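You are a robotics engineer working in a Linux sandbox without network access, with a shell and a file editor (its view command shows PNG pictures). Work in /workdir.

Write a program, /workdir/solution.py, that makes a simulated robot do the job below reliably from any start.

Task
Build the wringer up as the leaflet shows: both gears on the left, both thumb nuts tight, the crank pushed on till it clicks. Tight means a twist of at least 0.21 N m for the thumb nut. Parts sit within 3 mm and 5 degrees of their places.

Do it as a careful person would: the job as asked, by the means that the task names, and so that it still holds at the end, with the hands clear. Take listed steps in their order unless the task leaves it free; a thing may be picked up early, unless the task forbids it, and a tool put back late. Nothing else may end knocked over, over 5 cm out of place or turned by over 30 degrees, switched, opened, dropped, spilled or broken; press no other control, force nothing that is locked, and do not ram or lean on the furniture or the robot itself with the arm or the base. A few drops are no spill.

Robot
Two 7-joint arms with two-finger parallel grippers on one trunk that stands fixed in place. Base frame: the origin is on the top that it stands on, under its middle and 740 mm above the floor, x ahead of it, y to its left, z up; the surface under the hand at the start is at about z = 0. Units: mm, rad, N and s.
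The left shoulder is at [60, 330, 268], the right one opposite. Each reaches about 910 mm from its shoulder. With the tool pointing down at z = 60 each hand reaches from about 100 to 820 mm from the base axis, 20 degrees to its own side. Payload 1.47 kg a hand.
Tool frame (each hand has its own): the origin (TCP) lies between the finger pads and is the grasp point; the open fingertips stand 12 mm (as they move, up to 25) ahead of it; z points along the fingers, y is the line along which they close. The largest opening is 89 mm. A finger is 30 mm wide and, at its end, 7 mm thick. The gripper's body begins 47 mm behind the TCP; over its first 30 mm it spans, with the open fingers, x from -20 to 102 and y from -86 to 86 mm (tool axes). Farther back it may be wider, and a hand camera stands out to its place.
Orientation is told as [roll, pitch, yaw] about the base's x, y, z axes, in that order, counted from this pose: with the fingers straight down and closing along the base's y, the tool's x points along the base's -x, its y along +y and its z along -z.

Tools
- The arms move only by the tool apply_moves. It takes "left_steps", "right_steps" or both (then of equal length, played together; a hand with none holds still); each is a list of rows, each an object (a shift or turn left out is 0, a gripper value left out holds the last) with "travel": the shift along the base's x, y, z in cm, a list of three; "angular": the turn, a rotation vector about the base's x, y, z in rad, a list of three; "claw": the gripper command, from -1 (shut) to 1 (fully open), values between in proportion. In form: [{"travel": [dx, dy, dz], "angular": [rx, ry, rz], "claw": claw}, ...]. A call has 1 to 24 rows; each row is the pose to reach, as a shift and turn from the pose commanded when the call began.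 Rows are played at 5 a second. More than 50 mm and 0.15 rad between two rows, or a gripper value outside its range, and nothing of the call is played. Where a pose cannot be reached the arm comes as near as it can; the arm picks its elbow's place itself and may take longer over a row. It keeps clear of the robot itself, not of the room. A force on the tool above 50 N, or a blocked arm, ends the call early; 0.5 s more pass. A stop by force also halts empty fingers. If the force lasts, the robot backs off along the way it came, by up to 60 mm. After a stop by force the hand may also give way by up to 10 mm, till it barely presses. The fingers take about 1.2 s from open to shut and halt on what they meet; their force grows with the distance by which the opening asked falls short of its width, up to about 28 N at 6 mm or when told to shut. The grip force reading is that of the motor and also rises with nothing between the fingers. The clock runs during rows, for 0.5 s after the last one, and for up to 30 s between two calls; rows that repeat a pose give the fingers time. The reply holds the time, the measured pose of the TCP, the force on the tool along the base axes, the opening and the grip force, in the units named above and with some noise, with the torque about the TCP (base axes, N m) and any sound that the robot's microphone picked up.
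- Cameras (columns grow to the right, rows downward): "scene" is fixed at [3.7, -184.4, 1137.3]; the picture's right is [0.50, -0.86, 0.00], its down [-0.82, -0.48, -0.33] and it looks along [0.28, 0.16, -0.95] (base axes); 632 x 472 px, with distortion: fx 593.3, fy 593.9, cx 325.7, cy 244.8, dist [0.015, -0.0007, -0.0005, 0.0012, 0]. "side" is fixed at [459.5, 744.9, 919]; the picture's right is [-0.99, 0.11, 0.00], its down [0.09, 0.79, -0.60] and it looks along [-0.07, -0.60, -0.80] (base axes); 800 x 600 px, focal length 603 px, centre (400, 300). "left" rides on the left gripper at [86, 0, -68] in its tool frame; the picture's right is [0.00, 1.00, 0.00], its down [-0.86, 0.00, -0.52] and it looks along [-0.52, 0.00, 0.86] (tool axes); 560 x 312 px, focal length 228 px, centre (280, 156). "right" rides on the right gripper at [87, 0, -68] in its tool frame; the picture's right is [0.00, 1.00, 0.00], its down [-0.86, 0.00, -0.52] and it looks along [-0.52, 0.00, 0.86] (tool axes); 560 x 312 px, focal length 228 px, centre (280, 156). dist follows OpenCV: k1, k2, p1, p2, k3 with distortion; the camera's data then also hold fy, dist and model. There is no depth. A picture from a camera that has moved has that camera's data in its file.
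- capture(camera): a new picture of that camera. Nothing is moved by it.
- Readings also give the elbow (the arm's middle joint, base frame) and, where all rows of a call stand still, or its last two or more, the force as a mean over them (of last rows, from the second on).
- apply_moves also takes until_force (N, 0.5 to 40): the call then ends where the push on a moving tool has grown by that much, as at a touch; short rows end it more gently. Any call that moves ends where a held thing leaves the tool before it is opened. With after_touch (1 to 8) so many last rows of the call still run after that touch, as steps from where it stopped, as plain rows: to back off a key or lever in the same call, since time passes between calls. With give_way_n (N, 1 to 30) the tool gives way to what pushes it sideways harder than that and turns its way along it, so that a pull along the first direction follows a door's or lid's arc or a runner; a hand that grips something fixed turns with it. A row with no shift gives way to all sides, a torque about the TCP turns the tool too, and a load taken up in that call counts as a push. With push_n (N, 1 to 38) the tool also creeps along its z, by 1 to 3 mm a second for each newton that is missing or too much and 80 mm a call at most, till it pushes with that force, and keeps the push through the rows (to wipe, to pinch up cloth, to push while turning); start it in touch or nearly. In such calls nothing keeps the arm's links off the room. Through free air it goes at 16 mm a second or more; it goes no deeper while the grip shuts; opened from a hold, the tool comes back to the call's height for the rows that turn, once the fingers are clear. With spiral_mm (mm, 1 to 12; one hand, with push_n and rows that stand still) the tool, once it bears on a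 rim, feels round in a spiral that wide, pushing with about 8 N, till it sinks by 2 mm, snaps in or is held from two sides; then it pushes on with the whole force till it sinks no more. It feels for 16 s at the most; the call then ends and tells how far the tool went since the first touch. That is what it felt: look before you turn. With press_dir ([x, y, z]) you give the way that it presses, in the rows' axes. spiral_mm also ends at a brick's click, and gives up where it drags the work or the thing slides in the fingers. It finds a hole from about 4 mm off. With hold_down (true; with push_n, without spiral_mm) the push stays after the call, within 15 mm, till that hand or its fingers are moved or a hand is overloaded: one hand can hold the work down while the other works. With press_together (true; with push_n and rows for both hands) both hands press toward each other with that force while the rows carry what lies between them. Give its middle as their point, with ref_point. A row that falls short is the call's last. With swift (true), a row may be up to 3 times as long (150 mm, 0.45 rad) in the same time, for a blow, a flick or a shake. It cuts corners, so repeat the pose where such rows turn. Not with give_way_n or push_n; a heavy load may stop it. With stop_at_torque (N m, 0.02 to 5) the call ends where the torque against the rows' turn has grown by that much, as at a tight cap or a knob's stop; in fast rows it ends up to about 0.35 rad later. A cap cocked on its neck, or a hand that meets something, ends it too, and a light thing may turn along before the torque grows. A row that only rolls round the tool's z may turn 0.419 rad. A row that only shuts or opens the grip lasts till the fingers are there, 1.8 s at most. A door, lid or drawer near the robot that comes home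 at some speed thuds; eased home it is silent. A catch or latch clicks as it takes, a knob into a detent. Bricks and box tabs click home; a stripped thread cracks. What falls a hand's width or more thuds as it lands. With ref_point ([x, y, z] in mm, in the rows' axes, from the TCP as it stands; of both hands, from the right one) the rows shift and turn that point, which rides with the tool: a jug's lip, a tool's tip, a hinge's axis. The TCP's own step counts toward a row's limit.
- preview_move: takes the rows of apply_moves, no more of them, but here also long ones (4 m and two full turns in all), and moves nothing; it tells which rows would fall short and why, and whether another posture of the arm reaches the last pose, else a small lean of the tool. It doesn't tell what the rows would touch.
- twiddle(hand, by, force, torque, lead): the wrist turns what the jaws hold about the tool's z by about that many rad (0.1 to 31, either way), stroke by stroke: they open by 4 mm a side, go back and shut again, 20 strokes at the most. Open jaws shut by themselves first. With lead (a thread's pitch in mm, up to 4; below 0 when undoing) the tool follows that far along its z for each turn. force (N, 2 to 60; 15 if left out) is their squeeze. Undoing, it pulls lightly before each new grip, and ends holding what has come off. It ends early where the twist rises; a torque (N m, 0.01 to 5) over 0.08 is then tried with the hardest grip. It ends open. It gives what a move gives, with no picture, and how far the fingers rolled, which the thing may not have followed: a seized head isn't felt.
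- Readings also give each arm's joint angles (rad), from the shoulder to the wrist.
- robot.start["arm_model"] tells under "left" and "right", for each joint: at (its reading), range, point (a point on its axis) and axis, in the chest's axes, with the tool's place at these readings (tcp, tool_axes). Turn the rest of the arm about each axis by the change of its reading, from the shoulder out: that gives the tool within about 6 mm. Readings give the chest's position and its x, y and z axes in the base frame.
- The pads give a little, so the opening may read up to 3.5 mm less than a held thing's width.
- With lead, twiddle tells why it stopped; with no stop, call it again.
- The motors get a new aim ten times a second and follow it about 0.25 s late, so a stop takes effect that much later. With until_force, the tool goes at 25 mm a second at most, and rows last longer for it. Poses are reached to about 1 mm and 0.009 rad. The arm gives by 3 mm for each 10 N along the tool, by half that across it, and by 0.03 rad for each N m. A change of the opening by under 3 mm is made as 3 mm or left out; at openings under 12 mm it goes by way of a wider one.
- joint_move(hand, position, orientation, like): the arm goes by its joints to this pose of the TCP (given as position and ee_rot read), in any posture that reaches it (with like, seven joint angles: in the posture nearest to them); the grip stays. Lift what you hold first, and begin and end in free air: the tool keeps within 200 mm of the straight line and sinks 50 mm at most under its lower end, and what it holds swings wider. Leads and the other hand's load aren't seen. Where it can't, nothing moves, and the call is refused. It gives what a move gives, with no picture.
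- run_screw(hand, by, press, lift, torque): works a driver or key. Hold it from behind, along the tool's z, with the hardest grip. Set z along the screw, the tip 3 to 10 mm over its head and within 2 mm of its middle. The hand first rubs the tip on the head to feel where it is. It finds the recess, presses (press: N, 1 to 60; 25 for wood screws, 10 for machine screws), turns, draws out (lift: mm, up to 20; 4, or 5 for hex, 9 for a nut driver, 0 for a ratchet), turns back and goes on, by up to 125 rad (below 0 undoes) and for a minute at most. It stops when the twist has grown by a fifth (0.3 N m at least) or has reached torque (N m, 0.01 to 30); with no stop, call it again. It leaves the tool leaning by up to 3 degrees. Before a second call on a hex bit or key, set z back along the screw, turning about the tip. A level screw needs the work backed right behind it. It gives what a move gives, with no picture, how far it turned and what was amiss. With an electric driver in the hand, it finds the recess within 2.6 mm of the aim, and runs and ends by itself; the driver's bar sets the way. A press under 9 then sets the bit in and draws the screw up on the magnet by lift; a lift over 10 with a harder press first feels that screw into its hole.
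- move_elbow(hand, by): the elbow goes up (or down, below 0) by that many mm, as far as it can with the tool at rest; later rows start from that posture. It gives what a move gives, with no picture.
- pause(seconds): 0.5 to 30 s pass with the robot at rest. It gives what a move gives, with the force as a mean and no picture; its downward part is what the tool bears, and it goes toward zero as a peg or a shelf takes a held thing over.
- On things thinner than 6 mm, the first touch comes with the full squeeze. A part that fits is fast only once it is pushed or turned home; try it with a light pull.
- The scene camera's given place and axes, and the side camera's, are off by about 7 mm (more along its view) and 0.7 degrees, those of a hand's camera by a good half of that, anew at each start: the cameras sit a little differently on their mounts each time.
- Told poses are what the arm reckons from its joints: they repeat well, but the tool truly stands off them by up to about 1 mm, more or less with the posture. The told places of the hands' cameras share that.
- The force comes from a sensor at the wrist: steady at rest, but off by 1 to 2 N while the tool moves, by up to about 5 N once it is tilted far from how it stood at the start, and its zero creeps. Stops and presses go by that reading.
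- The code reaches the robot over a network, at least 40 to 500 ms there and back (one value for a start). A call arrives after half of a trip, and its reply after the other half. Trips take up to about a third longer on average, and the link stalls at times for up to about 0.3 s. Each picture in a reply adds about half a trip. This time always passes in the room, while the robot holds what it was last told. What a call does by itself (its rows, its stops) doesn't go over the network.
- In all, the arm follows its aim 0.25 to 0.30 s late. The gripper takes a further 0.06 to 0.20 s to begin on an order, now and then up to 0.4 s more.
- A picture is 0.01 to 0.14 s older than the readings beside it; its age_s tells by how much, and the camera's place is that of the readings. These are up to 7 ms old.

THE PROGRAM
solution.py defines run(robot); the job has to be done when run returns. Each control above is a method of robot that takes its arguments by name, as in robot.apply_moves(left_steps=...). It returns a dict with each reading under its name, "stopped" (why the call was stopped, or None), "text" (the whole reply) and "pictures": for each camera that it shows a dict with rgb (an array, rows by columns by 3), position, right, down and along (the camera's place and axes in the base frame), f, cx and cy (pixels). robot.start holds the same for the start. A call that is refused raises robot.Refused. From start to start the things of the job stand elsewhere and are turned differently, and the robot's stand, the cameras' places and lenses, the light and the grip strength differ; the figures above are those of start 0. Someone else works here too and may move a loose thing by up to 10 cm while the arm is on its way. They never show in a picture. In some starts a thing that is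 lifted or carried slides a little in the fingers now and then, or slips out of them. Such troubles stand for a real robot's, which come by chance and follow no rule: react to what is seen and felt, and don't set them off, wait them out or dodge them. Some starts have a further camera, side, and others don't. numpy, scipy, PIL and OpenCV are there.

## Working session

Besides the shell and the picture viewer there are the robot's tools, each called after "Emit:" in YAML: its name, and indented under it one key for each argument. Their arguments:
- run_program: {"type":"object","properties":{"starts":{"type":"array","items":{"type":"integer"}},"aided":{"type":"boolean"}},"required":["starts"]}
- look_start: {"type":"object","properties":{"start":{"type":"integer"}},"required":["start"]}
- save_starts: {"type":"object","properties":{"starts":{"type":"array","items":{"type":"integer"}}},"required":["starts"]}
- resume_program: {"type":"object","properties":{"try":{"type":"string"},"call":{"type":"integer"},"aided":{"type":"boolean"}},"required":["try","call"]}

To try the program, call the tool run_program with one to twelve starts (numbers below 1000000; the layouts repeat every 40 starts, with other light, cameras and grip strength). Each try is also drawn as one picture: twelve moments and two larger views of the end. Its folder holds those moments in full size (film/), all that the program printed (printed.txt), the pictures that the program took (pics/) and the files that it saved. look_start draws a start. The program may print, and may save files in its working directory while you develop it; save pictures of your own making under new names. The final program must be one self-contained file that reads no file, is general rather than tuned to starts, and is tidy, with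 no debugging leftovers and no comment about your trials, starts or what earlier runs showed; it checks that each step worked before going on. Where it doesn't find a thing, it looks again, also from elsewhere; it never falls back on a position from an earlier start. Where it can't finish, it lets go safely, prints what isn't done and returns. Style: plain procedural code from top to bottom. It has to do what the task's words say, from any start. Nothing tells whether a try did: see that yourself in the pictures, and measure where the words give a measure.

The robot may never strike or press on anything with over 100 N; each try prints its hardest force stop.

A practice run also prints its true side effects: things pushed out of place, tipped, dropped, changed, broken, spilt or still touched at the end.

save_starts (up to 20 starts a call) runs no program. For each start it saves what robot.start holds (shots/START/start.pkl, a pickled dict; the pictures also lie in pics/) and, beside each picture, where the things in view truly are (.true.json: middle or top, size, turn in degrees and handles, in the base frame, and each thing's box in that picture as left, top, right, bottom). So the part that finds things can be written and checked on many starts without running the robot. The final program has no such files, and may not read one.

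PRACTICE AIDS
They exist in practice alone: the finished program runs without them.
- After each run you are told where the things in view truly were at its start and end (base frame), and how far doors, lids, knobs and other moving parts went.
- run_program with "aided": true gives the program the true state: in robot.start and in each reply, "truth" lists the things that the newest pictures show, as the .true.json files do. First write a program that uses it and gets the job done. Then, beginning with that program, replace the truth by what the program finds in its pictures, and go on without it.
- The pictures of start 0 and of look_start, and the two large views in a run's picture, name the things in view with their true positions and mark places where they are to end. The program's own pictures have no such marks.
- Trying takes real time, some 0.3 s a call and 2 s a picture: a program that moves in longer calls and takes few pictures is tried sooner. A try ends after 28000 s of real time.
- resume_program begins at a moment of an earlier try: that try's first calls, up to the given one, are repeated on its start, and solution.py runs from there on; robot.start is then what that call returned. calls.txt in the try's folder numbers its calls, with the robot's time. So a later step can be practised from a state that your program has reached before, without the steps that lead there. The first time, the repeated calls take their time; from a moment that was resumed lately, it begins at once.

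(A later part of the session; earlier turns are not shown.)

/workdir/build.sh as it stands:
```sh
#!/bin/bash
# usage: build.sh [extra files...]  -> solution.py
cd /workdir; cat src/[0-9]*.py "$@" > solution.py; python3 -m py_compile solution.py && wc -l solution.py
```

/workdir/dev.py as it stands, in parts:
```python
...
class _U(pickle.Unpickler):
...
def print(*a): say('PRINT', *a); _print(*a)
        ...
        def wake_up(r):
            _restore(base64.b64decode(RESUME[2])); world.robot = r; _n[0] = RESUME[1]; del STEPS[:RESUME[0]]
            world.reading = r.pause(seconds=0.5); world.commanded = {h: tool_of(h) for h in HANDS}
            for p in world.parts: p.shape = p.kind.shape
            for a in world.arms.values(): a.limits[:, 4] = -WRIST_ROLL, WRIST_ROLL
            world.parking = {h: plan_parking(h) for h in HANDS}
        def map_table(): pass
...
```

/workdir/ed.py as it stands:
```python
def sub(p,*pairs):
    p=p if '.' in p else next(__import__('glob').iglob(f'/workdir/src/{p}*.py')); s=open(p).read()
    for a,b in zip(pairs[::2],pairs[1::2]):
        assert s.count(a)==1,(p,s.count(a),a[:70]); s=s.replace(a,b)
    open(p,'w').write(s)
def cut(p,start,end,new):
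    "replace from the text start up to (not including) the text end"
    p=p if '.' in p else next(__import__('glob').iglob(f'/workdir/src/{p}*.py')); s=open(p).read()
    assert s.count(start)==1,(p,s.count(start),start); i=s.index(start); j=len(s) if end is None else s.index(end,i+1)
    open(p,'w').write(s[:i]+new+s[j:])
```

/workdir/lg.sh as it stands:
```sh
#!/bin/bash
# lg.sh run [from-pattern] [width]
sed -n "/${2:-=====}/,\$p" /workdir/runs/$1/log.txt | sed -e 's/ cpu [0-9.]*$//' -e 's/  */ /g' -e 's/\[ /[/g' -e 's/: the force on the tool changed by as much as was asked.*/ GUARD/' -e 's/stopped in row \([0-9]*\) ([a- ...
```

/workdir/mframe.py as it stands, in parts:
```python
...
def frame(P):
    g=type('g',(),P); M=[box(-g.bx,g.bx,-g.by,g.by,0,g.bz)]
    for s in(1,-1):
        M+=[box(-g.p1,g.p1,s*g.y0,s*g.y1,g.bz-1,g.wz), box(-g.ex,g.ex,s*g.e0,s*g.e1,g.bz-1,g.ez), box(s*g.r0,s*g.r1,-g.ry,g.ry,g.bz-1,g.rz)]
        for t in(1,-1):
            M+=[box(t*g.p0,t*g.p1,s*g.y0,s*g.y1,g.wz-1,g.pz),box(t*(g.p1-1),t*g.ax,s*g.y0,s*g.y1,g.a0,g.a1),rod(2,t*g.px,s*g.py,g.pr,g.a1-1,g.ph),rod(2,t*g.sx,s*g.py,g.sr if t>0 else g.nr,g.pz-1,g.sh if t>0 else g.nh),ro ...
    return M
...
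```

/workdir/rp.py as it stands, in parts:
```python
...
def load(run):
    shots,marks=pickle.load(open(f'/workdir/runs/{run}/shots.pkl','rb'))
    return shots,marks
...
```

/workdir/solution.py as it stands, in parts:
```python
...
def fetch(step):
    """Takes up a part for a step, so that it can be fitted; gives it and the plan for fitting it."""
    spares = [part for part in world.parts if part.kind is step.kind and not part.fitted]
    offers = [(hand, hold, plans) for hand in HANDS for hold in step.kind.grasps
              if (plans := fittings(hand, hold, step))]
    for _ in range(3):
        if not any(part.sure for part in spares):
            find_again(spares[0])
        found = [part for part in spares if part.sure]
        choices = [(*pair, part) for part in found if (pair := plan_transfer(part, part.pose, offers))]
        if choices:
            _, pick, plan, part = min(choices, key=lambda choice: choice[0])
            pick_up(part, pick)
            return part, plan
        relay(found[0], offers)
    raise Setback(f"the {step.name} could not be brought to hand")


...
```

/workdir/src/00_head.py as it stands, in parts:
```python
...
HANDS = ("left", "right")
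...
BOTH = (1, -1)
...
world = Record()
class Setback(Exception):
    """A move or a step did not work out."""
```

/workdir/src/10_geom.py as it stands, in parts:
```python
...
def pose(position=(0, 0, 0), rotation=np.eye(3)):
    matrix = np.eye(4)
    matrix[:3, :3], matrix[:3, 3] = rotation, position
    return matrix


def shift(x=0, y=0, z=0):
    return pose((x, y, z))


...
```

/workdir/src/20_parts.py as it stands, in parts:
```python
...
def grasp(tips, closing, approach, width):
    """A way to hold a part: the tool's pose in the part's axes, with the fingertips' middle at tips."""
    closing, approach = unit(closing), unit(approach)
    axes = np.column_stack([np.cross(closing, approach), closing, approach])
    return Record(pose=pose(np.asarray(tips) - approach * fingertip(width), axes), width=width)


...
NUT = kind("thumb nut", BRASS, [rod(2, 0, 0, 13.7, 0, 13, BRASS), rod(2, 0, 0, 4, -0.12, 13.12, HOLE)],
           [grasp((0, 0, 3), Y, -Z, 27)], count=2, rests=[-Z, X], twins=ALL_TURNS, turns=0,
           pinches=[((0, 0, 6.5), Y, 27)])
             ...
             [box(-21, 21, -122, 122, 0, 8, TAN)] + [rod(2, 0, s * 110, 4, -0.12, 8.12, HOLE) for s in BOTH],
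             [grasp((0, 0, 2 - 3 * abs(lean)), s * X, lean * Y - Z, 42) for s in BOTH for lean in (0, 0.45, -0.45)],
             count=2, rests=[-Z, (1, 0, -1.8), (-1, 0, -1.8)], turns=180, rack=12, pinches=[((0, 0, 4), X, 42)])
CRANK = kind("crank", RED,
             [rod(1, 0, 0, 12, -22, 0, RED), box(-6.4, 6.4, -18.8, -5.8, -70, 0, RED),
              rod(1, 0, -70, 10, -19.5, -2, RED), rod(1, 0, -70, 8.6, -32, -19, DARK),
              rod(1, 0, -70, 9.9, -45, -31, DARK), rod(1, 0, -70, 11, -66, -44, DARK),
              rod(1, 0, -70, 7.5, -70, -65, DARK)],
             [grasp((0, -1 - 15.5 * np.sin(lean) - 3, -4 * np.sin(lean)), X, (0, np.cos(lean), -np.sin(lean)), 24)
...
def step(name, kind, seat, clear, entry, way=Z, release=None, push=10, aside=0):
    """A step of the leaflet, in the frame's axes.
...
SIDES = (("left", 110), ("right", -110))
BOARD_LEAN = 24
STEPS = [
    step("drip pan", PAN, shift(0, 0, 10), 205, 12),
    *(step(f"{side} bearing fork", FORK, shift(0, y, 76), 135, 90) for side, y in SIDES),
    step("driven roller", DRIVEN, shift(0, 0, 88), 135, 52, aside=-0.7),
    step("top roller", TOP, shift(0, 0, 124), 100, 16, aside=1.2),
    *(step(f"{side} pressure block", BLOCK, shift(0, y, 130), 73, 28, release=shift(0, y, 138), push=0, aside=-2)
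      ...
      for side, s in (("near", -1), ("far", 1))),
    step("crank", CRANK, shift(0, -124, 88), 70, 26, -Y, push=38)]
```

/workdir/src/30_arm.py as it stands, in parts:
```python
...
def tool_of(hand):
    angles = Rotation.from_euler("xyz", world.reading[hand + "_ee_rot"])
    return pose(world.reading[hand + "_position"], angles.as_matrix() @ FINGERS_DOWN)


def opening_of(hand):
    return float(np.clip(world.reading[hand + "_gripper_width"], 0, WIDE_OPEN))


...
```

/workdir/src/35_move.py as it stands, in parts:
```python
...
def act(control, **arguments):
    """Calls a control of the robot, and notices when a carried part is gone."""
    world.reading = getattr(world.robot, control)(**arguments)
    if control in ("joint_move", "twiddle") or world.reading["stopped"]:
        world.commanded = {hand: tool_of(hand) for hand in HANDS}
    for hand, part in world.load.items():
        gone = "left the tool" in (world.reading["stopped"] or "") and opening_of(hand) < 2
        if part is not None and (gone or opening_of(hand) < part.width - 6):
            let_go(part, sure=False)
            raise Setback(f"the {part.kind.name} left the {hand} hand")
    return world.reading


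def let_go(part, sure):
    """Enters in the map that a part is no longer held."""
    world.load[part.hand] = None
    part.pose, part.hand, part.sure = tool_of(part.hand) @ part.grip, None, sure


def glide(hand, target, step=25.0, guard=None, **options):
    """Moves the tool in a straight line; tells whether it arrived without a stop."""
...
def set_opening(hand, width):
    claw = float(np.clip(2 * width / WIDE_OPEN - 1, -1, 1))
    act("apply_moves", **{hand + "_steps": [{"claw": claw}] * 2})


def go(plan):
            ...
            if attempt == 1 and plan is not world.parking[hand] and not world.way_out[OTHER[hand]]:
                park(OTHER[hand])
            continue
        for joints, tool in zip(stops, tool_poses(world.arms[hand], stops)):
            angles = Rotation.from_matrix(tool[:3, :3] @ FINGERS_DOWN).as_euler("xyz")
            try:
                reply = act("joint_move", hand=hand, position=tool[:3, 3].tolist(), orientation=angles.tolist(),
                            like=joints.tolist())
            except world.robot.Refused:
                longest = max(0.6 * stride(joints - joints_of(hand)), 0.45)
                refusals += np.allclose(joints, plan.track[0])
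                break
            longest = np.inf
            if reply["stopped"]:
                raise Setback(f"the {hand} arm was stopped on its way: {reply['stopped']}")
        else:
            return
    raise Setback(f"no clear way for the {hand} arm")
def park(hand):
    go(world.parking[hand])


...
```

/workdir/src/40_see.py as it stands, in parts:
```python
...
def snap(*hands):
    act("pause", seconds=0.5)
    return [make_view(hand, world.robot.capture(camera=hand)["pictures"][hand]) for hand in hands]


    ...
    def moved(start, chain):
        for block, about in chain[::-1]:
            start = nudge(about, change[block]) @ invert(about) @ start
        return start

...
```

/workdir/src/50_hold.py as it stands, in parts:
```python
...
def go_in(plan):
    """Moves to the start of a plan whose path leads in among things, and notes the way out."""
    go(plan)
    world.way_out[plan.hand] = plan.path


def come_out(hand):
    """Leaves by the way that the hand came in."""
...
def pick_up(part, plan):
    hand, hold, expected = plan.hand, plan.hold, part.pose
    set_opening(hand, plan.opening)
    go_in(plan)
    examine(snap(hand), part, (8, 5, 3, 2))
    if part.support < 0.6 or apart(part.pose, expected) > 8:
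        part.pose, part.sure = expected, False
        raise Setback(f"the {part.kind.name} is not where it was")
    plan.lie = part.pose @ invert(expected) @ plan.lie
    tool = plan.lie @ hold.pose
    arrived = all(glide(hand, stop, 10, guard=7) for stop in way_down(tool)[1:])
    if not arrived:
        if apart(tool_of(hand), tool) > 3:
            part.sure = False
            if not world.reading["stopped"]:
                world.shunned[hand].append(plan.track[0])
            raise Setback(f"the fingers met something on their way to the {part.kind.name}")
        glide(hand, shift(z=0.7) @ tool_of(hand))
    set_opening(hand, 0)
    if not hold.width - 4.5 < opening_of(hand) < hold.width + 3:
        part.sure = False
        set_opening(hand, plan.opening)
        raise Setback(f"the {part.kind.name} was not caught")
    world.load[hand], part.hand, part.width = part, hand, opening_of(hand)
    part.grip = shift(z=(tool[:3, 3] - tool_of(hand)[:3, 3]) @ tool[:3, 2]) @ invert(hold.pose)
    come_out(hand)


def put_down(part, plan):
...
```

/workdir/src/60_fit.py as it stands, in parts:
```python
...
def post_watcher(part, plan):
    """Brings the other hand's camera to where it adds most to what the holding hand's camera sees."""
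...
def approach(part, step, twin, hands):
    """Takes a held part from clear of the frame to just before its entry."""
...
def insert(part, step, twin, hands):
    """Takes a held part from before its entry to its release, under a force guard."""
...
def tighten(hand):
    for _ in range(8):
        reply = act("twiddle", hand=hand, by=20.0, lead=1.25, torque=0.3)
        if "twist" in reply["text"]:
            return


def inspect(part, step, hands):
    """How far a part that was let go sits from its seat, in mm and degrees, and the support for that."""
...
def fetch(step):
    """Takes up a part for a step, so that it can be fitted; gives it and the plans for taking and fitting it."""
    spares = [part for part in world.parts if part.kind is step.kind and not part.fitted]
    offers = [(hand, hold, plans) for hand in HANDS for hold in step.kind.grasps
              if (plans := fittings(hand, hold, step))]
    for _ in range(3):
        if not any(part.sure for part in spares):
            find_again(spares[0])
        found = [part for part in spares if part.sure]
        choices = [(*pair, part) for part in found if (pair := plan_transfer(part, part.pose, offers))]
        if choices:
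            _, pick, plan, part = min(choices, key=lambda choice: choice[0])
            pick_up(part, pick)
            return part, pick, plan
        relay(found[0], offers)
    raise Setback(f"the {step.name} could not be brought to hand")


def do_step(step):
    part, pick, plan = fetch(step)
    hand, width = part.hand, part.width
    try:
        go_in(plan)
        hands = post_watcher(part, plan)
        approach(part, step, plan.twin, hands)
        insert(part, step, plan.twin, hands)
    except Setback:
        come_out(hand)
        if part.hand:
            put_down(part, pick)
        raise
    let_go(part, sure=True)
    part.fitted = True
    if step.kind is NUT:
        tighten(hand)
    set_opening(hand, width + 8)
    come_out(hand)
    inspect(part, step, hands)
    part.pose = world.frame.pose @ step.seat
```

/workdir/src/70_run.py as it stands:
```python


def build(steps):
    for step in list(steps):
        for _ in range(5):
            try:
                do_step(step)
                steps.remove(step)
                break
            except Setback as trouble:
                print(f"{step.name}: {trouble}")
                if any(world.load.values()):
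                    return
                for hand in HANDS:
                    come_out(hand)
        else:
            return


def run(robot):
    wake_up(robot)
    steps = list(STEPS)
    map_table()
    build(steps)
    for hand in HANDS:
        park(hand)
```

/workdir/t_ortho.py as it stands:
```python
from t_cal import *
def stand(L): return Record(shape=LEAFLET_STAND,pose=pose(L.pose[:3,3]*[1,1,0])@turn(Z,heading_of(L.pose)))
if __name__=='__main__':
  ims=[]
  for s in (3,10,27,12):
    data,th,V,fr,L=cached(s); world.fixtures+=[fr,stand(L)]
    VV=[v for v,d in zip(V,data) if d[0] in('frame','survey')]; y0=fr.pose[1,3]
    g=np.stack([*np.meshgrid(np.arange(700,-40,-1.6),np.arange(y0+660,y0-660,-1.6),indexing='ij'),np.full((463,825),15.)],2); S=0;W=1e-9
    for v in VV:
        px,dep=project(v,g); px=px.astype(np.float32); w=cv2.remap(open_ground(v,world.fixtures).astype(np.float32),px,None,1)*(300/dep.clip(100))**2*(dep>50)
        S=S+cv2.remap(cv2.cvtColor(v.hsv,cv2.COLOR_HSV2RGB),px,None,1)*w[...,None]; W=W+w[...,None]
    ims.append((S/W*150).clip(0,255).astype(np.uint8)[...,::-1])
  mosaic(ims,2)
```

```bash
cd /workdir && cat > e.py <<'E'
from ed import *
sub('20','''[grasp((0, 0, 2 - 3 * abs(lean)), s * X, lean * Y - Z, 42) for s in BOTH for lean in (0, 0.45, -0.45)]''',
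'''[grasp((0, y, 2 - y / 30), s * X, -y / 150 * Y - Z, 42) for s in BOTH for y in (0, 30)]''','BOARD_LEAN = 24','BOARD_LEAN = 24.5',
'''shift(0, -124, 88), 70, 26, -Y, push=38)''','''shift(0, -124, 88), 60, 16, -Y, shift(0, -134, 88))''')
sub('00','''    """A move or a step did not work out."""
''','''    """A move or a step did not work out."""


class Refusal(Setback):
    """The robot declined a call, and nothing moved."""
''')
sub('35','''    world.reading = getattr(world.robot, control)(**arguments)
''','''    try:
        world.reading = getattr(world.robot, control)(**arguments)
    except world.robot.Refused as reason:
        raise Refusal(str(reason)) from reason
''','''            except world.robot.Refused:
''','''            except Refusal:
''')
sub('50','''    world.load[hand], part.hand, part.width = part, hand, opening_of(hand)
''','''    world.load[hand], part.hand, part.width, part.home = part, hand, opening_of(hand), plan
''')
sub('60','return part, pick, plan','return part, plan','gives it and the plans for taking and fitting it','gives it and the plan for fitting it')
cut('60','def do_step',None,'''def push_on(part, step, hands):
    hand, way = part.hand, world.frame.pose[:3, :3] @ step.way
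    snap(*hands)
    for force in (8, 16, 25, 38):
        glide(hand, pose(-28 * way) @ world.commanded[hand], 2, guard=max(force - abs(world.reading[hand + "_ft_force"][1]), 2))
        snap(*hands)
        print(force, tool_of(hand)[:3, 3] - world.frame.pose[:3, 3], world.reading[hand + "_ft_force"])


def do_step(step):
    part, plan = fetch(step)
    hand, width = part.hand, part.width
    go_in(plan)
    hands = post_watcher(part, plan)
    approach(part, step, plan.twin, hands)
    insert(part, step, plan.twin, hands)
    if step.kind is CRANK:
        push_on(part, step, hands)
    let_go(part, sure=True)
    part.fitted = True
    if step.kind is NUT:
        tighten(hand)
    set_opening(hand, width + 8)
    come_out(hand)
    inspect(part, step, hands)
    part.pose = world.frame.pose @ step.seat
''')
open('src/70_run.py','w').write('''

# ---------------------------------------------------------------- the job

def free_hands():
    """Draws the hands back and puts what they hold where it was taken from."""
    for hand in HANDS * 2:
        with contextlib.suppress(Setback):
            come_out(hand)
            if world.load[hand]:
                put_down(world.load[hand], world.load[hand].home)


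def complete(step):
    for _ in range(8):
        try:
            return do_step(step)
        except Setback as trouble:
            print(f"{step.name}: {trouble}")
            free_hands()
            if any(world.load.values()):
                break
    raise Setback(f"the {step.name} could not be fitted")


def retire(hand):
    """Sets down what a hand still holds, below where it is, and parks the arm."""
    with contextlib.suppress(Setback):
        part = world.load[hand]
        if part:
            above = world.commanded[hand]
            glide(hand, shift(z=-above[2, 3]) @ above, 10, guard=4)
            let_go(part, sure=False)
            set_opening(hand, part.width + 10)
            glide(hand, above, 10, guard=15)
    with contextlib.suppress(Setback):
        park(hand)


def run(robot):
    wake_up(robot)
    steps = list(STEPS)
    try:
        map_table()
        while steps:
            complete(steps[0])
            steps.pop(0)
    except Setback as trouble:
        print(f"Giving up: {trouble}. Not done: {', '.join(step.name for step in steps)}.")
    for hand in HANDS:
        retire(hand)
''')
E
python3 e.py; ./build.sh dev.py; python3 t_plan.py 38
```

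```text
1810 solution.py
38 [ 340. -350.] r1.8 r1.0 r0.6 r1.1 r1.1 r0.6 r0.8 r1.6 Rr[4.9 21 3.0]35/35:9s r0.6 r0.6 r2.4 l2.3 r1.6 Rl[0.3 200 1.4]0/0Rl[4.4 190 2.2]35/55:2s 23
```

Emit:
run_program:
  starts: [0,8,10,27,34,38]
  aided: true

```text
start 0: the program ran to its end; ended at 1467 s after 646 calls; force stops 0; side effects: none; picture: runs/013_start0/film.png
truly, at the start (base frame, mm): drip pan middle [414.0, -258.0, 10.0], turned -69.0 degrees; bearing fork middle [448.0, -40.0, 25.0], turned 86.0 degrees; bearing fork middle [186.0, -142.0, 25.0], turned -163.0 degrees; driven roller middle [249.0, 361.0, 30.0], turned -180.0 degrees; top roller middle [323.0, 369.0, 30.0], turned -180.0 degrees; pressure block middle [132.0, -26.0, 11.0], turned -48.0 degrees; pressure block middle [412.0, -394.0, 11.0], turned 91.0 degrees; pressure spring middle [221.0, -44.0, 9.0], turned 98.0 degrees; pressure spring middle [269.0, -296.0, 9.0], turned 94.0 degrees; top bar middle [530.0, -285.0, 17.0], turned -90.0 degrees; feed board middle [416.0, 381.0, 16.0], turned -91.0 degrees; feed board middle [482.0, 375.0, 16.0], turned -90.0 degrees; thumb nut middle [130.0, -206.0, 7.0], turned -62.0 degrees; thumb nut middle [171.0, -294.0, 7.0], turned 136.0 degrees; crank handle middle [589.0, 391.0, 12.0], turned -10.0 degrees; leaflet middle [646.0, 88.0, 133.0], turned -90.0 degrees
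truly, at the end (base frame, mm): drip pan middle [340.0, 50.0, 20.0], turned -90.0 degrees; bearing fork middle [340.0, -60.0, 101.0], turned 90.0 degrees; bearing fork middle [340.0, 161.0, 101.0], turned -90.0 degrees; driven roller middle [339.0, 46.0, 88.0], turned 180.0 degrees; top roller middle [341.0, 54.0, 124.0], turned 0.0 degrees; pressure block middle [339.0, 160.0, 140.0], turned 90.0 degrees; pressure block middle [340.0, -60.0, 141.0], turned 90.0 degrees; pressure spring middle [338.0, 160.0, 150.0], turned 158.0 degrees; pressure spring middle [338.0, -59.0, 150.0], turned 157.0 degrees; top bar middle [341.0, 50.0, 166.0], turned -90.0 degrees; feed board middle [416.0, 381.0, 16.0], turned -91.0 degrees; feed board middle [482.0, 375.0, 16.0], turned -90.0 degrees; thumb nut middle [360.0, 160.0, 178.0], turned -70.0 degrees; thumb nut middle [171.0, -294.0, 7.0], turned 136.0 degrees; crank handle middle [589.0, 391.0, 12.0], turned -10.0 degrees; milk hopper middle [445.0, 745.0, 34.0], turned -90.0 degrees
left pressure block: the pressure block was not caught
right thumb nut: no clear way for the left arm
right thumb nut: the fingers met something on their way to the thumb nut
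right thumb nut: no clear way for the left arm
right thumb nut: no clear way for the left arm
right thumb nut: the fingers met something on their way to the thumb nut
right thumb nut: no clear way for the left arm
right thumb nut: the fingers met something on their way to the thumb nut
right thumb nut: the fingers met something on their way to the thumb nut
Giving up: the right thumb nut could not be fitted. Not done: right thumb nut, near feed board, far feed board, crank.

start 8: the program ran to its end; ended at 1647 s after 682 calls; force stops 0; side effects: none; picture: runs/013_start8/film.png
truly, at the start (base frame, mm): drip pan middle [293.0, -436.0, 10.0], turned -22.0 degrees; bearing fork middle [171.0, -670.0, 25.0], turned -71.0 degrees; bearing fork middle [106.0, -208.0, 25.0], turned -61.0 degrees; driven roller middle [249.0, 61.0, 30.0], turned -180.0 degrees; top roller middle [323.0, 69.0, 30.0], turned -180.0 degrees; pressure block middle [218.0, -550.0, 11.0], turned 20.0 degrees; pressure block middle [146.0, -555.0, 11.0], turned -52.0 degrees; pressure spring middle [421.0, -449.0, 9.0], turned 27.0 degrees; pressure spring middle [478.0, -299.0, 9.0], turned 54.0 degrees; top bar middle [535.0, -587.0, 17.0], turned -92.0 degrees; feed board middle [405.0, 41.0, 16.0], turned -83.0 degrees; feed board middle [482.0, 75.0, 16.0], turned -90.0 degrees; thumb nut middle [280.0, -579.0, 7.0], turned -119.0 degrees; thumb nut middle [333.0, -682.0, 7.0], turned 14.0 degrees; crank handle middle [588.0, 127.0, 12.0], turned 35.0 degrees; leaflet middle [647.0, -216.0, 133.0], turned -90.0 degrees
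truly, at the end (base frame, mm): 
drip pan: the fingers met something on their way to the drip pan
right thumb nut: the thumb nut left the right hand
near feed board: the feed board left the left hand
far feed board: the feed board can't be taken where it lies
far feed board: the feed board can't be taken where it lies
far feed board: the feed board can't be taken where it lies
far feed board: the feed board can't be taken where it lies
far feed board: the feed board can't be taken where it lies
far feed board: the feed board can't be taken where it lies
far feed board: the feed board can't be taken where it lies
far feed board: the feed board can't be taken where it lies
Giving up: the far feed board could not be fitted. Not done: far feed board, crank.

start 10: the program ran to its end; ended at 1160 s after 542 calls; force stops 0; side effects: none; picture: runs/013_start10/film.png
truly, at the start (base frame, mm): drip pan middle [402.0, -302.0, 10.0], turned -80.0 degrees; bearing fork middle [458.0, -114.0, 25.0], turned 146.0 degrees; bearing fork middle [163.0, -83.0, 25.0], turned -36.0 degrees; driven roller middle [249.0, 261.0, 30.0], turned -180.0 degrees; top roller middle [323.0, 269.0, 30.0], turned -180.0 degrees; pressure block middle [219.0, -352.0, 11.0], turned 80.0 degrees; pressure block middle [279.0, -411.0, 11.0], turned 22.0 degrees; pressure spring middle [274.0, -462.0, 9.0], turned 9.0 degrees; pressure spring middle [67.0, -427.0, 9.0], turned -18.0 degrees; top bar middle [530.0, -385.0, 17.0], turned -90.0 degrees; feed board middle [397.0, 281.0, 16.0], turned -89.0 degrees; feed board middle [478.0, 266.0, 16.0], turned -95.0 degrees; thumb nut middle [242.0, -265.0, 7.0], turned -96.0 degrees; thumb nut middle [415.0, -485.0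, 7.0], turned 118.0 degrees; crank handle middle [589.0, 292.0, 12.0], turned -25.0 degrees
truly, at the end (base frame, mm): drip pan middle [340.0, -50.0, 20.0], turned -90.0 degrees; bearing fork middle [340.0, 61.0, 101.0], turned 90.0 degrees; bearing fork middle [340.0, -160.0, 101.0], turned -90.0 degrees; driven roller middle [340.0, -54.0, 88.0], turned 180.0 degrees; top roller middle [340.0, -47.0, 124.0], turned 180.0 degrees; pressure block middle [340.0, 60.0, 141.0], turned 90.0 degrees; pressure block middle [340.0, -160.0, 141.0], turned 90.0 degrees; pressure spring middle [339.0, 61.0, 150.0], turned 38.0 degrees; pressure spring middle [139.0, -306.0, 8.0], turned 151.0 degrees; top bar middle [530.0, -385.0, 17.0], turned -90.0 degrees; feed board middle [397.0, 281.0, 16.0], turned -89.0 degrees; feed board middle [478.0, 266.0, 16.0], turned -95.0 degrees; thumb nut middle [242.0, -265.0, 7.0], turned -96.0 degrees; thumb nut middle [415.0, -485.0, 7.0], turned 118.0 degrees; crank handle middle [589.0, 292.0, 12.0], turned -25.0 degrees; milk hopper middle [445.0, 645.0, 34.0], turned -90.0 degrees
right spring: the pressure spring is not where it was
right spring: the pressure spring can't be taken where it lies
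right spring: the pressure spring can't be taken where it lies
right spring: the pressure spring can't be taken where it lies
right spring: the pressure spring can't be taken where it lies
right spring: the pressure spring can't be taken where it lies
right spring: the pressure spring can't be taken where it lies
right spring: the pressure spring can't be taken where it lies
Giving up: the right spring could not be fitted. Not done: right spring, top bar, left thumb nut, right thumb nut, near feed board, far feed board, crank.

start 27: the program ran to its end; ended at 2721 s after 1135 calls; force stops 0; side effects: none; picture: runs/013_start27/film.png
truly, at the start (base frame, mm): drip pan middle [282.0, -102.0, 10.0], turned -178.0 degrees; bearing fork middle [124.0, 194.0, 25.0], turned 63.0 degrees; bearing fork middle [306.0, -312.0, 25.0], turned -3.0 degrees; driven roller middle [199.0, 411.0, 30.0], turned -180.0 degrees; top roller middle [273.0, 419.0, 30.0], turned -180.0 degrees; pressure block middle [167.0, -295.0, 11.0], turned -152.0 degrees; pressure block middle [190.0, -354.0, 11.0], turned 145.0 degrees; pressure spring middle [184.0, 16.0, 9.0], turned -39.0 degrees; pressure spring middle [69.0, -247.0, 9.0], turned 123.0 degrees; top bar middle [480.0, -235.0, 17.0], turned -90.0 degrees; feed board middle [330.0, 422.0, 14.0], turned -90.0 degrees; feed board middle [442.0, 432.0, 16.0], turned -85.0 degrees; thumb nut middle [352.0, -185.0, 7.0], turned -3.0 degrees; thumb nut middle [263.0, -262.0, 7.0], turned 104.0 degrees; crank handle middle [559.0, 462.0, 12.0], turned -18.0 degrees; leaflet middle [602.0, 157.0, 133.0], turned -91.0 degrees
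truly, at the end (base frame, mm): drip pan middle [290.0, 101.0, 20.0], turned -90.0 degrees; bearing fork middle [289.0, 210.0, 101.0], turned 90.0 degrees; bearing fork middle [290.0, -9.0, 101.0], turned 90.0 degrees; driven roller middle [290.0, 97.0, 88.0], turned 0.0 degrees; top roller middle [290.0, 105.0, 124.0], turned 0.0 degrees; pressure block middle [290.0, -10.0, 141.0], turned -90.0 degrees; pressure block middle [290.0, 210.0, 141.0], turned 90.0 degrees; pressure spring middle [291.0, 210.0, 150.0], turned -112.0 degrees; pressure spring middle [288.0, -10.0, 150.0], turned -156.0 degrees; top bar middle [290.0, 101.0, 166.0], turned -90.0 degrees; feed board middle [348.0, 100.0, 92.0], turned 90.0 degrees; feed board middle [232.0, 100.0, 92.0], turned -90.0 degrees; thumb nut middle [310.0, 210.0, 178.0], turned 171.0 degrees; thumb nut middle [310.0, -10.0, 178.0], turned -57.0 degrees; crank handle middle [290.0, -60.0, 54.0], turned -180.0 degrees; milk hopper middle [395.0, 795.0, 34.0], turned -90.0 degrees
left pressure block: no clear way for the left arm
left pressure block: no clear way for the left arm
left pressure block: no clear way for the left arm
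right pressure block: the pressure block was not caught
left spring: the left spring did not go in
right spring: the fingers met something on their way to the pressure spring
right spring: the fingers met something on their way to the pressure spring
right spring: the fingers met something on their way to the pressure spring
right spring: the fingers met something on their way to the pressure spring
right spring: the fingers met something on their way to the pressure spring
far feed board: the feed board can't be taken where it lies
crank: the crank left the left hand
crank: the crank left the left hand
8 [   1.9 -155.8   95.9] [0.9, -2.0, 0.0]
16 [   1.9 -153.5   96.1] [3.0, 2.6, -0.7]
25 [   2.2 -153.5   96.1] [3.3, 2.8, -0.4]
38 [   2.  -151.3   95.8] [2.7, -0.9, -0.8]

start 34: the program did not end by itself; ended at 361 s after 166 calls; force stops 0; side effects: none; picture: runs/013_start34/film.png
truly, at the start (base frame, mm): drip pan middle [434.0, -217.0, 10.0], turned 93.0 degrees; bearing fork middle [499.0, 19.0, 25.0], turned -132.0 degrees; bearing fork middle [248.0, -292.0, 25.0], turned 117.0 degrees; driven roller middle [249.0, 361.0, 30.0], turned -180.0 degrees; top roller middle [323.0, 369.0, 30.0], turned -180.0 degrees; pressure block middle [332.0, -208.0, 11.0], turned -15.0 degrees; pressure block middle [170.0, -187.0, 11.0], turned 156.0 degrees; pressure spring middle [241.0, -114.0, 9.0], turned -122.0 degrees; pressure spring middle [593.0, -207.0, 9.0], turned -121.0 degrees; top bar middle [530.0, -285.0, 17.0], turned -90.0 degrees; feed board middle [402.0, 378.0, 16.0], turned -91.0 degrees; feed board middle [479.0, 383.0, 16.0], turned -88.0 degrees; thumb nut middle [79.0, -215.0, 7.0], turned -36.0 degrees;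 thumb nut middle [122.0, -399.0, 7.0], turned -15.0 degrees; crank handle middle [600.0, 405.0, 12.0], turned -17.0 degrees; leaflet middle [640.0, 92.0, 133.0], turned -90.0 degrees
truly, at the end (base frame, mm): drip pan middle [403.0, -267.0, 10.0], turned 93.0 degrees; bearing fork middle [499.0, 19.0, 25.0], turned -132.0 degrees; bearing fork middle [248.0, -292.0, 25.0], turned 117.0 degrees; driven roller middle [249.0, 361.0, 30.0], turned -180.0 degrees; top roller middle [323.0, 369.0, 30.0], turned -180.0 degrees; pressure block middle [332.0, -208.0, 11.0], turned -15.0 degrees; pressure block middle [170.0, -187.0, 11.0], turned 156.0 degrees; pressure spring middle [241.0, -114.0, 9.0], turned -122.0 degrees; pressure spring middle [593.0, -207.0, 9.0], turned -121.0 degrees; top bar middle [530.0, -285.0, 17.0], turned -90.0 degrees; feed board middle [402.0, 378.0, 16.0], turned -91.0 degrees; feed board middle [479.0, 383.0, 16.0], turned -88.0 degrees; thumb nut middle [79.0, -215.0, 7.0], turned -36.0 degrees; thumb nut middle [122.0, -399.0, 7.0], turned -15.0 degrees; crank handle middle [600.0, 405.0, 12.0], turned -17.0 degrees; leaflet middle [640.0, 92.0, 133.0], turned -90.0 degrees

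start 38: the program did not end by itself; ended at 335 s after 157 calls; force stops 0; side effects: none; picture: runs/013_start38/film.png
truly, at the start (base frame, mm): drip pan middle [425.0, -630.0, 10.0], turned -95.0 degrees; bearing fork middle [212.0, -629.0, 25.0], turned -161.0 degrees; bearing fork middle [63.0, -678.0, 25.0], turned 145.0 degrees; driven roller middle [249.0, -39.0, 30.0], turned -180.0 degrees; top roller middle [323.0, -31.0, 30.0], turned -180.0 degrees; pressure block middle [434.0, -777.0, 11.0], turned 145.0 degrees; pressure block middle [133.0, -718.0, 11.0], turned 128.0 degrees; pressure spring middle [324.0, -527.0, 9.0], turned -48.0 degrees; pressure spring middle [129.0, -413.0, 9.0], turned 20.0 degrees; top bar middle [530.0, -685.0, 17.0], turned -90.0 degrees; feed board middle [390.0, -32.0, 16.0], turned -85.0 degrees; feed board middle [482.0, -25.0, 16.0], turned -90.0 degrees; thumb nut middle [249.0, -559.0, 7.0], turned 97.0 degrees; thumb nut middle [205.0, -797.0, 7.0], turned 20.0 degrees; crank handle middle [584.0, 19.0, 12.0], turned -9.0 degrees; leaflet middle [642.0, -322.0, 133.0], turned -93.0 degrees
truly, at the end (base frame, mm): drip pan middle [346.0, -656.0, 10.0], turned -95.0 degrees; bearing fork middle [212.0, -629.0, 25.0], turned -161.0 degrees; bearing fork middle [63.0, -678.0, 25.0], turned 145.0 degrees; driven roller middle [249.0, -39.0, 30.0], turned -180.0 degrees; top roller middle [323.0, -31.0, 30.0], turned -180.0 degrees; pressure block middle [434.0, -777.0, 11.0], turned 145.0 degrees; pressure block middle [133.0, -718.0, 11.0], turned 128.0 degrees; pressure spring middle [324.0, -527.0, 9.0], turned -48.0 degrees; pressure spring middle [129.0, -413.0, 9.0], turned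 20.0 degrees; top bar middle [530.0, -685.0, 17.0], turned -90.0 degrees; feed board middle [390.0, -32.0, 16.0], turned -85.0 degrees; feed board middle [482.0, -25.0, 16.0], turned -90.0 degrees; thumb nut middle [249.0, -559.0, 7.0], turned 97.0 degrees; thumb nut middle [205.0, -797.0, 7.0], turned 20.0 degrees; crank handle middle [584.0, 19.0, 12.0], turned -9.0 degrees; leaflet middle [642.0, -322.0, 133.0], turned -93.0 degrees
```

```bash
cd /workdir; for s in 0 8 10 27 34 38; do tail -1 runs/013_start$s/log.txt; done; ls -la --time-style=full-iso runs/013_start34 | head; cat runs/013_start34/printed.txt | tail -5; tail -8 runs/013_start34/log.txt | cut -c1-200;  tail -3 runs/013_start34/calls.txt; tail -8 runs/013_start38/log.txt | cut -c1-200
```

```text
[638 1467] END real 1559 cpu 297
[682 1647] END real 1770 cpu 417
[532 1160] END real 1390 cpu 427
[1110 2721] END real 2818 cpu 655
[159 345] pick_up drip pan right sup 0.96 moved [0.2 0.8 0.1] width 0.0 cost 0.2 lean 0 cpu 13.6
[153 329] pick_up drip pan right sup 0.96 moved [ 0.7 -2.6 -0. ] width 0.0 cost 0.2 lean 0 cpu 0.4
total 1904
drwxr-xr-x  4 agent agent    4096 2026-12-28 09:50:55.796649222 +0000 .
drwxr-xr-x 26 agent agent    4096 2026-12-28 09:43:03.668629309 +0000 ..
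-rw-r--r--  1 agent agent    3309 1970-01-01 00:00:00.000000000 +0000 calls.txt
-rw-r--r--  1 agent agent   19000 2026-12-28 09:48:18.680642596 +0000 ck_00_149.bin
drwxr-xr-x  2 agent agent    4096 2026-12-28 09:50:54.680649175 +0000 film
-rw-r--r--  1 agent agent 1812236 1970-01-01 00:00:00.000000000 +0000 film.png
-rw-r--r--  1 agent agent    3138 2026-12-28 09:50:18.812647663 +0000 log.txt
drwxr-xr-x  2 agent agent    4096 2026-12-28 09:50:12.164838519 +0000 pics
-rw-r--r--  1 agent agent       0 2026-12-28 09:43:02.858666625 +0000 printed.txt
[127 267] identify 2 views at [ 255.  -287.3]: bearing fork 0.85 [ 247.9 -292.3   24.6] up [-0. -0.  1.] cpu 1.3
[132 279] identify 1 views at [505.   12.7]: bearing fork 0.83 [499.3  19.6  24.8] up [0. 0. 1.] cpu 0.7
[137 290] identify 2 views at [505.   12.7]: bearing fork 0.86 [498.9  19.8  24.4] up [0. 0. 1.] cpu 1.4
[140 298] identify 1 views at [ 592.5 -207.3]: pressure spring 0.86 [ 592.7 -206.9    9. ] up [-0.  0.  1.] cpu 0.1
[145 307] identify 1 views at [ 240.  -114.8]: pressure spring 0.82 [ 239.8 -113.9    8.9] up [-0. -0.  1.] cpu 0.1
[149 315] identify 2 views at [ 240.  -114.8]: pressure spring 0.93 [ 239.8 -114.     8.9] up [-0. -0.  1.] cpu 0.2
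[149 315] ===== drip pan
[159 345] pick_up drip pan right sup 0.96 moved [0.2 0.8 0.1] width 0.0 cost 0.2 lean 0 cpu 13.6
162 354.1 s joint_move
163 358.9 s joint_move
164 361.1 s joint_move
[134 297]    preview left hand would fall short: row 1 (row 1: the arm would meet the robot's body; short by 31.0 mm and 0.017 rad; no clear posture reaches the last pose from here)
[136 299] REFUSED joint_move left it found no way there; nothing moved
[136 299]    from [1.19, 0.43, -0.41, 1.21, 0.64, 1.41, -1.22] to [1.27, 0.78, 0.01, 1.43, 0.93, 0.79, -1.72] other [-0.85, -0.28, -0.07, 2.69, 0.47, 0.84, -2.03] [ 168.  -371.9  103.5   53.6 -130.3  
[136 299]    preview left hand would fall short: row 1 (row 1: the arm would meet the robot's body; short by 30.0 mm and 0.035 rad; no clear posture reaches the last pose from here)
[140 302] identify 1 views at [ 127.5 -411.7]: pressure spring 0.68 [ 128.9 -412.6    9. ] up [ 0. -0.  1.] cpu 0.1
[143 310] identify 2 views at [ 127.5 -411.7]: pressure spring 0.87 [ 129.  -412.3    9. ] up [ 0. -0.  1.] cpu 0.3
[143 310] ===== drip pan
[153 329] pick_up drip pan right sup 0.96 moved [ 0.7 -2.6 -0. ] width 0.0 cost 0.2 lean 0 cpu 0.4
```

```bash
cd /workdir && ./lg.sh 013_start27 "near feed board" 230
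```

```text
[816 2150] ===== near feed board
[827 2173] pick_up feed board left sup 0.99 moved [0.5 -0.6 0.4] width 42.0 cost 0.2 lean 0
[830 2188] post_watcher ['right', 'left'] cam [-79. -195. 321.]
[833 2189] mg 2 sup 0.92 change [0.6 -0.3 -0.4 0.5 -0.8 -0. ] at [-82.8 -0.3 155.8 0.4 -25.3 -0.1] ERR [0.3 -0.2 0.8] yaw -90.0 tilt 25
[838 2195] mg 2 sup 0.93 change [0.4 -0.1 -0.2 0.1 -0.2 -0.1] at [-60.5 -0.3 106.5 -0.2 -24.5 0. ] ERR [0.5 -0.1 0.5] yaw -90.0 tilt 24
[840 2198] insert at [-57. 0.5 97.3 0.2 -24.5 0.1] F [-0.6, 0.1, -0.4]
[846 2204] inspect [0.4 0.2 -0.1] [0.1 0.1 -0.3] sup 0.91 ERR [0.2 0.4 0.3] yaw -90.0 tilt 0
[846 2204] ===== far feed board
[846 2204] plan_relay False
[846 2204] PRINT far feed board: the feed board can't be taken where it lies
[846 2204] ===== far feed board
[846 2204] route none
[846 2204] route none
[856 2239] identify 1 views at [330. 420.3]: feed board 0.99 [330.1 422.3 13.5] up [-0.5 0. 0.8]
[856 2239] find_again feed board
[856 2239] plan_relay True
[866 2257] pick_up feed board left sup 0.99 moved [-0. 0.5 0.1] width 39.6 cost 6.6 lean 35
[870 2272] am left [354.0, 300.6, 32.7] [0.5, 0.8, 0.9] 39.6 | row 6 GUARD
[878 2292] identify 1 views at [349.4 300.5]: feed board 0.99 [349.8 300.9 3.9] up [-0. 0. 1.]
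[878 2292] put_down feed board at [354.3 300.3 33.5]
[888 2309] pick_up feed board right sup 0.99 moved [-0.1 -0.1 0.4] width 42.0 cost 1.3 lean 2
[892 2328] post_watcher ['left', 'right'] cam [-134. -64. 336.]
[895 2330] mg 2 sup 0.98 change [0. -0.5 -0.8 0.1 0.7 0. ] at [83.8 -0.1 155.8 0.3 25.3 0.1] ERR [0.3 -1.1 -0.3] yaw 90.0 tilt 25
[900 2336] mg 2 sup 0.97 change [0.1 0.1 -0.1 -0. -0.1 0. ] at [61.4 0.3 106.7 -0.2 24.1 -0.1] ERR [-0.2 -0.7 -0.4] yaw 90.0 tilt 24
[902 2339] insert at [57.7 -0.4 97.7 0.1 24.5 0. ] F [2.9, 0.3, -0.2]
[908 2345] inspect [0.1 -0.4 -0.8] [0.1 -0.7 -0.1] sup 0.96 ERR [-0.2 -0.4 -0.5] yaw 90.0 tilt 0
[908 2345] ===== crank
[908 2345] plan_relay True
[919 2368] pick_up crank left sup 0.70 moved [0.2 -0.7 0.5] width 24.0 cost 0.6 lean 20
[922 2375] joint_move left [393.6, 288.4, 114.7] [-0.3, 1.0, 0.3] 0.0 | heard: thud / stopped (left hand): the held thing left the tool; the commanded pose is now the measured one
[922 2377] PRINT crank: the crank left the left hand
[922 2377] ===== crank
[929 2389] identify 1 views at [465. 272.8]: crank 0.81 [480. 256.5 11.9] up [-1. 0. -0.]
[932 2396] identify 2 views at [465. 272.8]: crank 0.82 [479.7 255.9 11.9] up [-1. 0. 0.]
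[932 2396] find_again crank
[932 2396] plan_relay True
[942 2414] pick_up crank left sup 0.64 moved [-0.1 -0.4 0. ] width 23.6 cost 0.3 lean 0
[946 2424] am left [432.0, 234.4, 27.0] [-0.8, 0.6, 0.2] 23.6 | row 6 GUARD
[953 2437] identify 1 views at [421. 195.2]: crank 0.88 [421.1 195.7 11.8] up [-1. -0. 0.]
[953 2437] put_down crank at [431.2 234.5 26.9]
[953 2437] plan_relay True
[963 2457] am left [410.0, 257.3, 89.1] [0.0, -1.2, -0.4] 0.0 | row 4: the held thing left the tool; the commanded pose is now the measured one
[963 2458] PRINT crank: the crank left the left hand
[963 2458] ===== crank
[972 2473] identify 1 views at [437.5 185.3]: crank 0.85 [419. 201.7 11.9] up [-1. 0. -0.]
[977 2486] identify 2 views at [437.5 185.3]: crank 0.85 [419.3 202.1 11.8] up [-1. 0. -0.]
[977 2486] find_again crank
[977 2486] plan_relay True
[989 2512] pick_up crank left sup 0.65 moved [1.6 -0.1 -0. ] width 23.6 cost 0.1 lean 0
[992 2518] am left [431.0, 234.3, 27.6] [-0.8, 0.2, 0.5] 23.6 | row 6 GUARD
[999 2531] identify 1 views at [419.9 195.1]: crank 0.92 [419.6 196. 11.8] up [-1. -0. 0.]
[999 2531] put_down crank at [431.2 234.5 27.3]
[999 2531] plan_relay True
[1010 2553] pick_up crank left sup 0.86 moved [0.4 -0.6 -0.6] width 24.0 cost 6.8 lean 65
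[1013 2562] am left [370.7, 300.4, 63.8] [-0.4, 0.4, 0.7] 24.0 | row 6 GUARD
[1020 2575] identify 1 views at [385.3 265. ]: crank 0.75 [385. 266.5 34.9] up [0. -1. -0.]
[1025 2587] identify 2 views at [385.3 265. ]: crank 0.63 [384.4 266.9 35. ] up [0. -1. -0.]
[1028 2596] identify 3 views at [385.3 265. ]: crank 0.70 [384.4 267.1 34.9] up [0. -1. -0.]
[1028 2596] put_down crank at [370.3 300.8 64.2]
[1039 2619] pick_up crank right sup 0.71 moved [-0.9 0.1 -0.5] width 23.6 cost 1.8 lean 20
[1039 2619] REFUSED joint_move right it found no way there; nothing moved
[1039 2619] from [0.9, 0.77, -0.01, 1.29, 0.42, 1.09, 1.47] to [0.93, 0.45, 0.15, 1.68, -0.15, -0.58, 0.02] other [1.27, -0.16, -1.87, 1.5, -0.01, 1.9, 0.71] [408.5 333.1 476.4 -85.2 -57.4 -89.2]
[1039 2619] preview every row is in reach
[1046 2643] post_watcher ['left', 'right'] cam [166. -352. 169.]
[1049 2644] mg 2 sup 0.73 change [-0.8 -2.3 1.6 2. -0.1 -0.3] at [-0.5 -196.1 89.4 2. 0.2 -0.4] ERR [-1.4 -0.7 -0.3] yaw 106.0 tilt 93
[1054 2651] mg 2 sup 0.63 change [0.2 -1.3 1.8 1.7 -1. -1.3] at [-0.6 -151.1 90.1 1.7 -1.3 -1.2] ERR [-1. -0.9 0.7] yaw 109.0 tilt 91
[1058 2655] mg 2 sup 0.60 change [0.1 -0.2 0.4 0.2 -0.2 -0.3] at [0.1 -151.1 88.5 0.2 -0.2 -0.2] ERR [-0.4 -1.8 0.9] yaw -169.0 tilt 90
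[1060 2658] am right [291.3, -69.1, 93.7] [1.4, 1.1, -1.3] 23.6 | row 4 GUARD
[1064 2662] mg 2 sup 0.60 change [-0. 0.2 0.9 2.4 -0.1 -0.4] at [-0.3 -149.5 89.2 2.6 -0.3 -0.2] ERR [-0.8 -1.7 1.2] yaw 128.0 tilt 92
[1068 2666] mg 2 sup 0.62 change [0.1 -0.1 0.1 0.3 -0.1 -0.2] at [0.1 -150.4 88.2 0.1 0. -0.4] ERR [-0.6 -1.1 1.7] yaw -160.0 tilt 89
[1070 2669] am right [292.0, -70.3, 93.2] [1.5, 1.3, -1.5] 23.6 | row 4 GUARD
[1074 2672] mg 2 sup 0.60 change [-0.2 -0.4 0.7 3.3 -0.1 0.2] at [0.1 -150.6 88.2 3.3 0. 0.1] ERR [-0.3 -1.3 1.7] yaw 122.0 tilt 93
[1078 2677] mg 2 sup 0.63 change [0.2 -0. 0.3 0.2 -0. -0.2] at [-0.2 -150.5 88.7 0.1 -0.1 -0.1] ERR [-0.6 -1.3 2.2] yaw -171.0 tilt 90
[1081 2682] insert at [-0.4 -131.5 89.9 0.1 -0.2 -0.1] F [2.6, 0.7, -0.2]
[1085 2683] am right [291.4, -55.5, 96.3] [0.7, -2.0, 0.2] 23.6 | row 5 GUARD
[1088 2687] PRINT 8 [1.9 -155.8 95.9] [0.9, -2.0, 0.0]
[1089 2687] am right [291.4, -53.1, 96.6] [1.2, 0.9, -0.8] 23.6 | heard: snap / row 6 GUARD
[1092 2691] PRINT 16 [1.9 -153.5 96.1] [3.0, 2.6, -0.7]
[1093 2691] am right [291.9, -53.1, 96.6] [1.2, 0.3, -0.5] 23.6 | row 6 GUARD
[1096 2695] PRINT 25 [2.2 -153.5 96.1] [3.3, 2.8, -0.4]
[1097 2695] am right [291.6, -51.0, 96.3] [2.5, 0.4, -1.1] 23.6 | row 10 GUARD
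[1100 2700] PRINT 38 [2. -151.3 95.8] [2.7, -0.9, -0.8]
[1106 2706] inspect [1.2 -0.1 -0.7] [-1.4 0.1 -2.4] sup 0.68 ERR [-0.8 0.3 -0.3] yaw -180.0 tilt 90
[1110 2721] END real 2818
```

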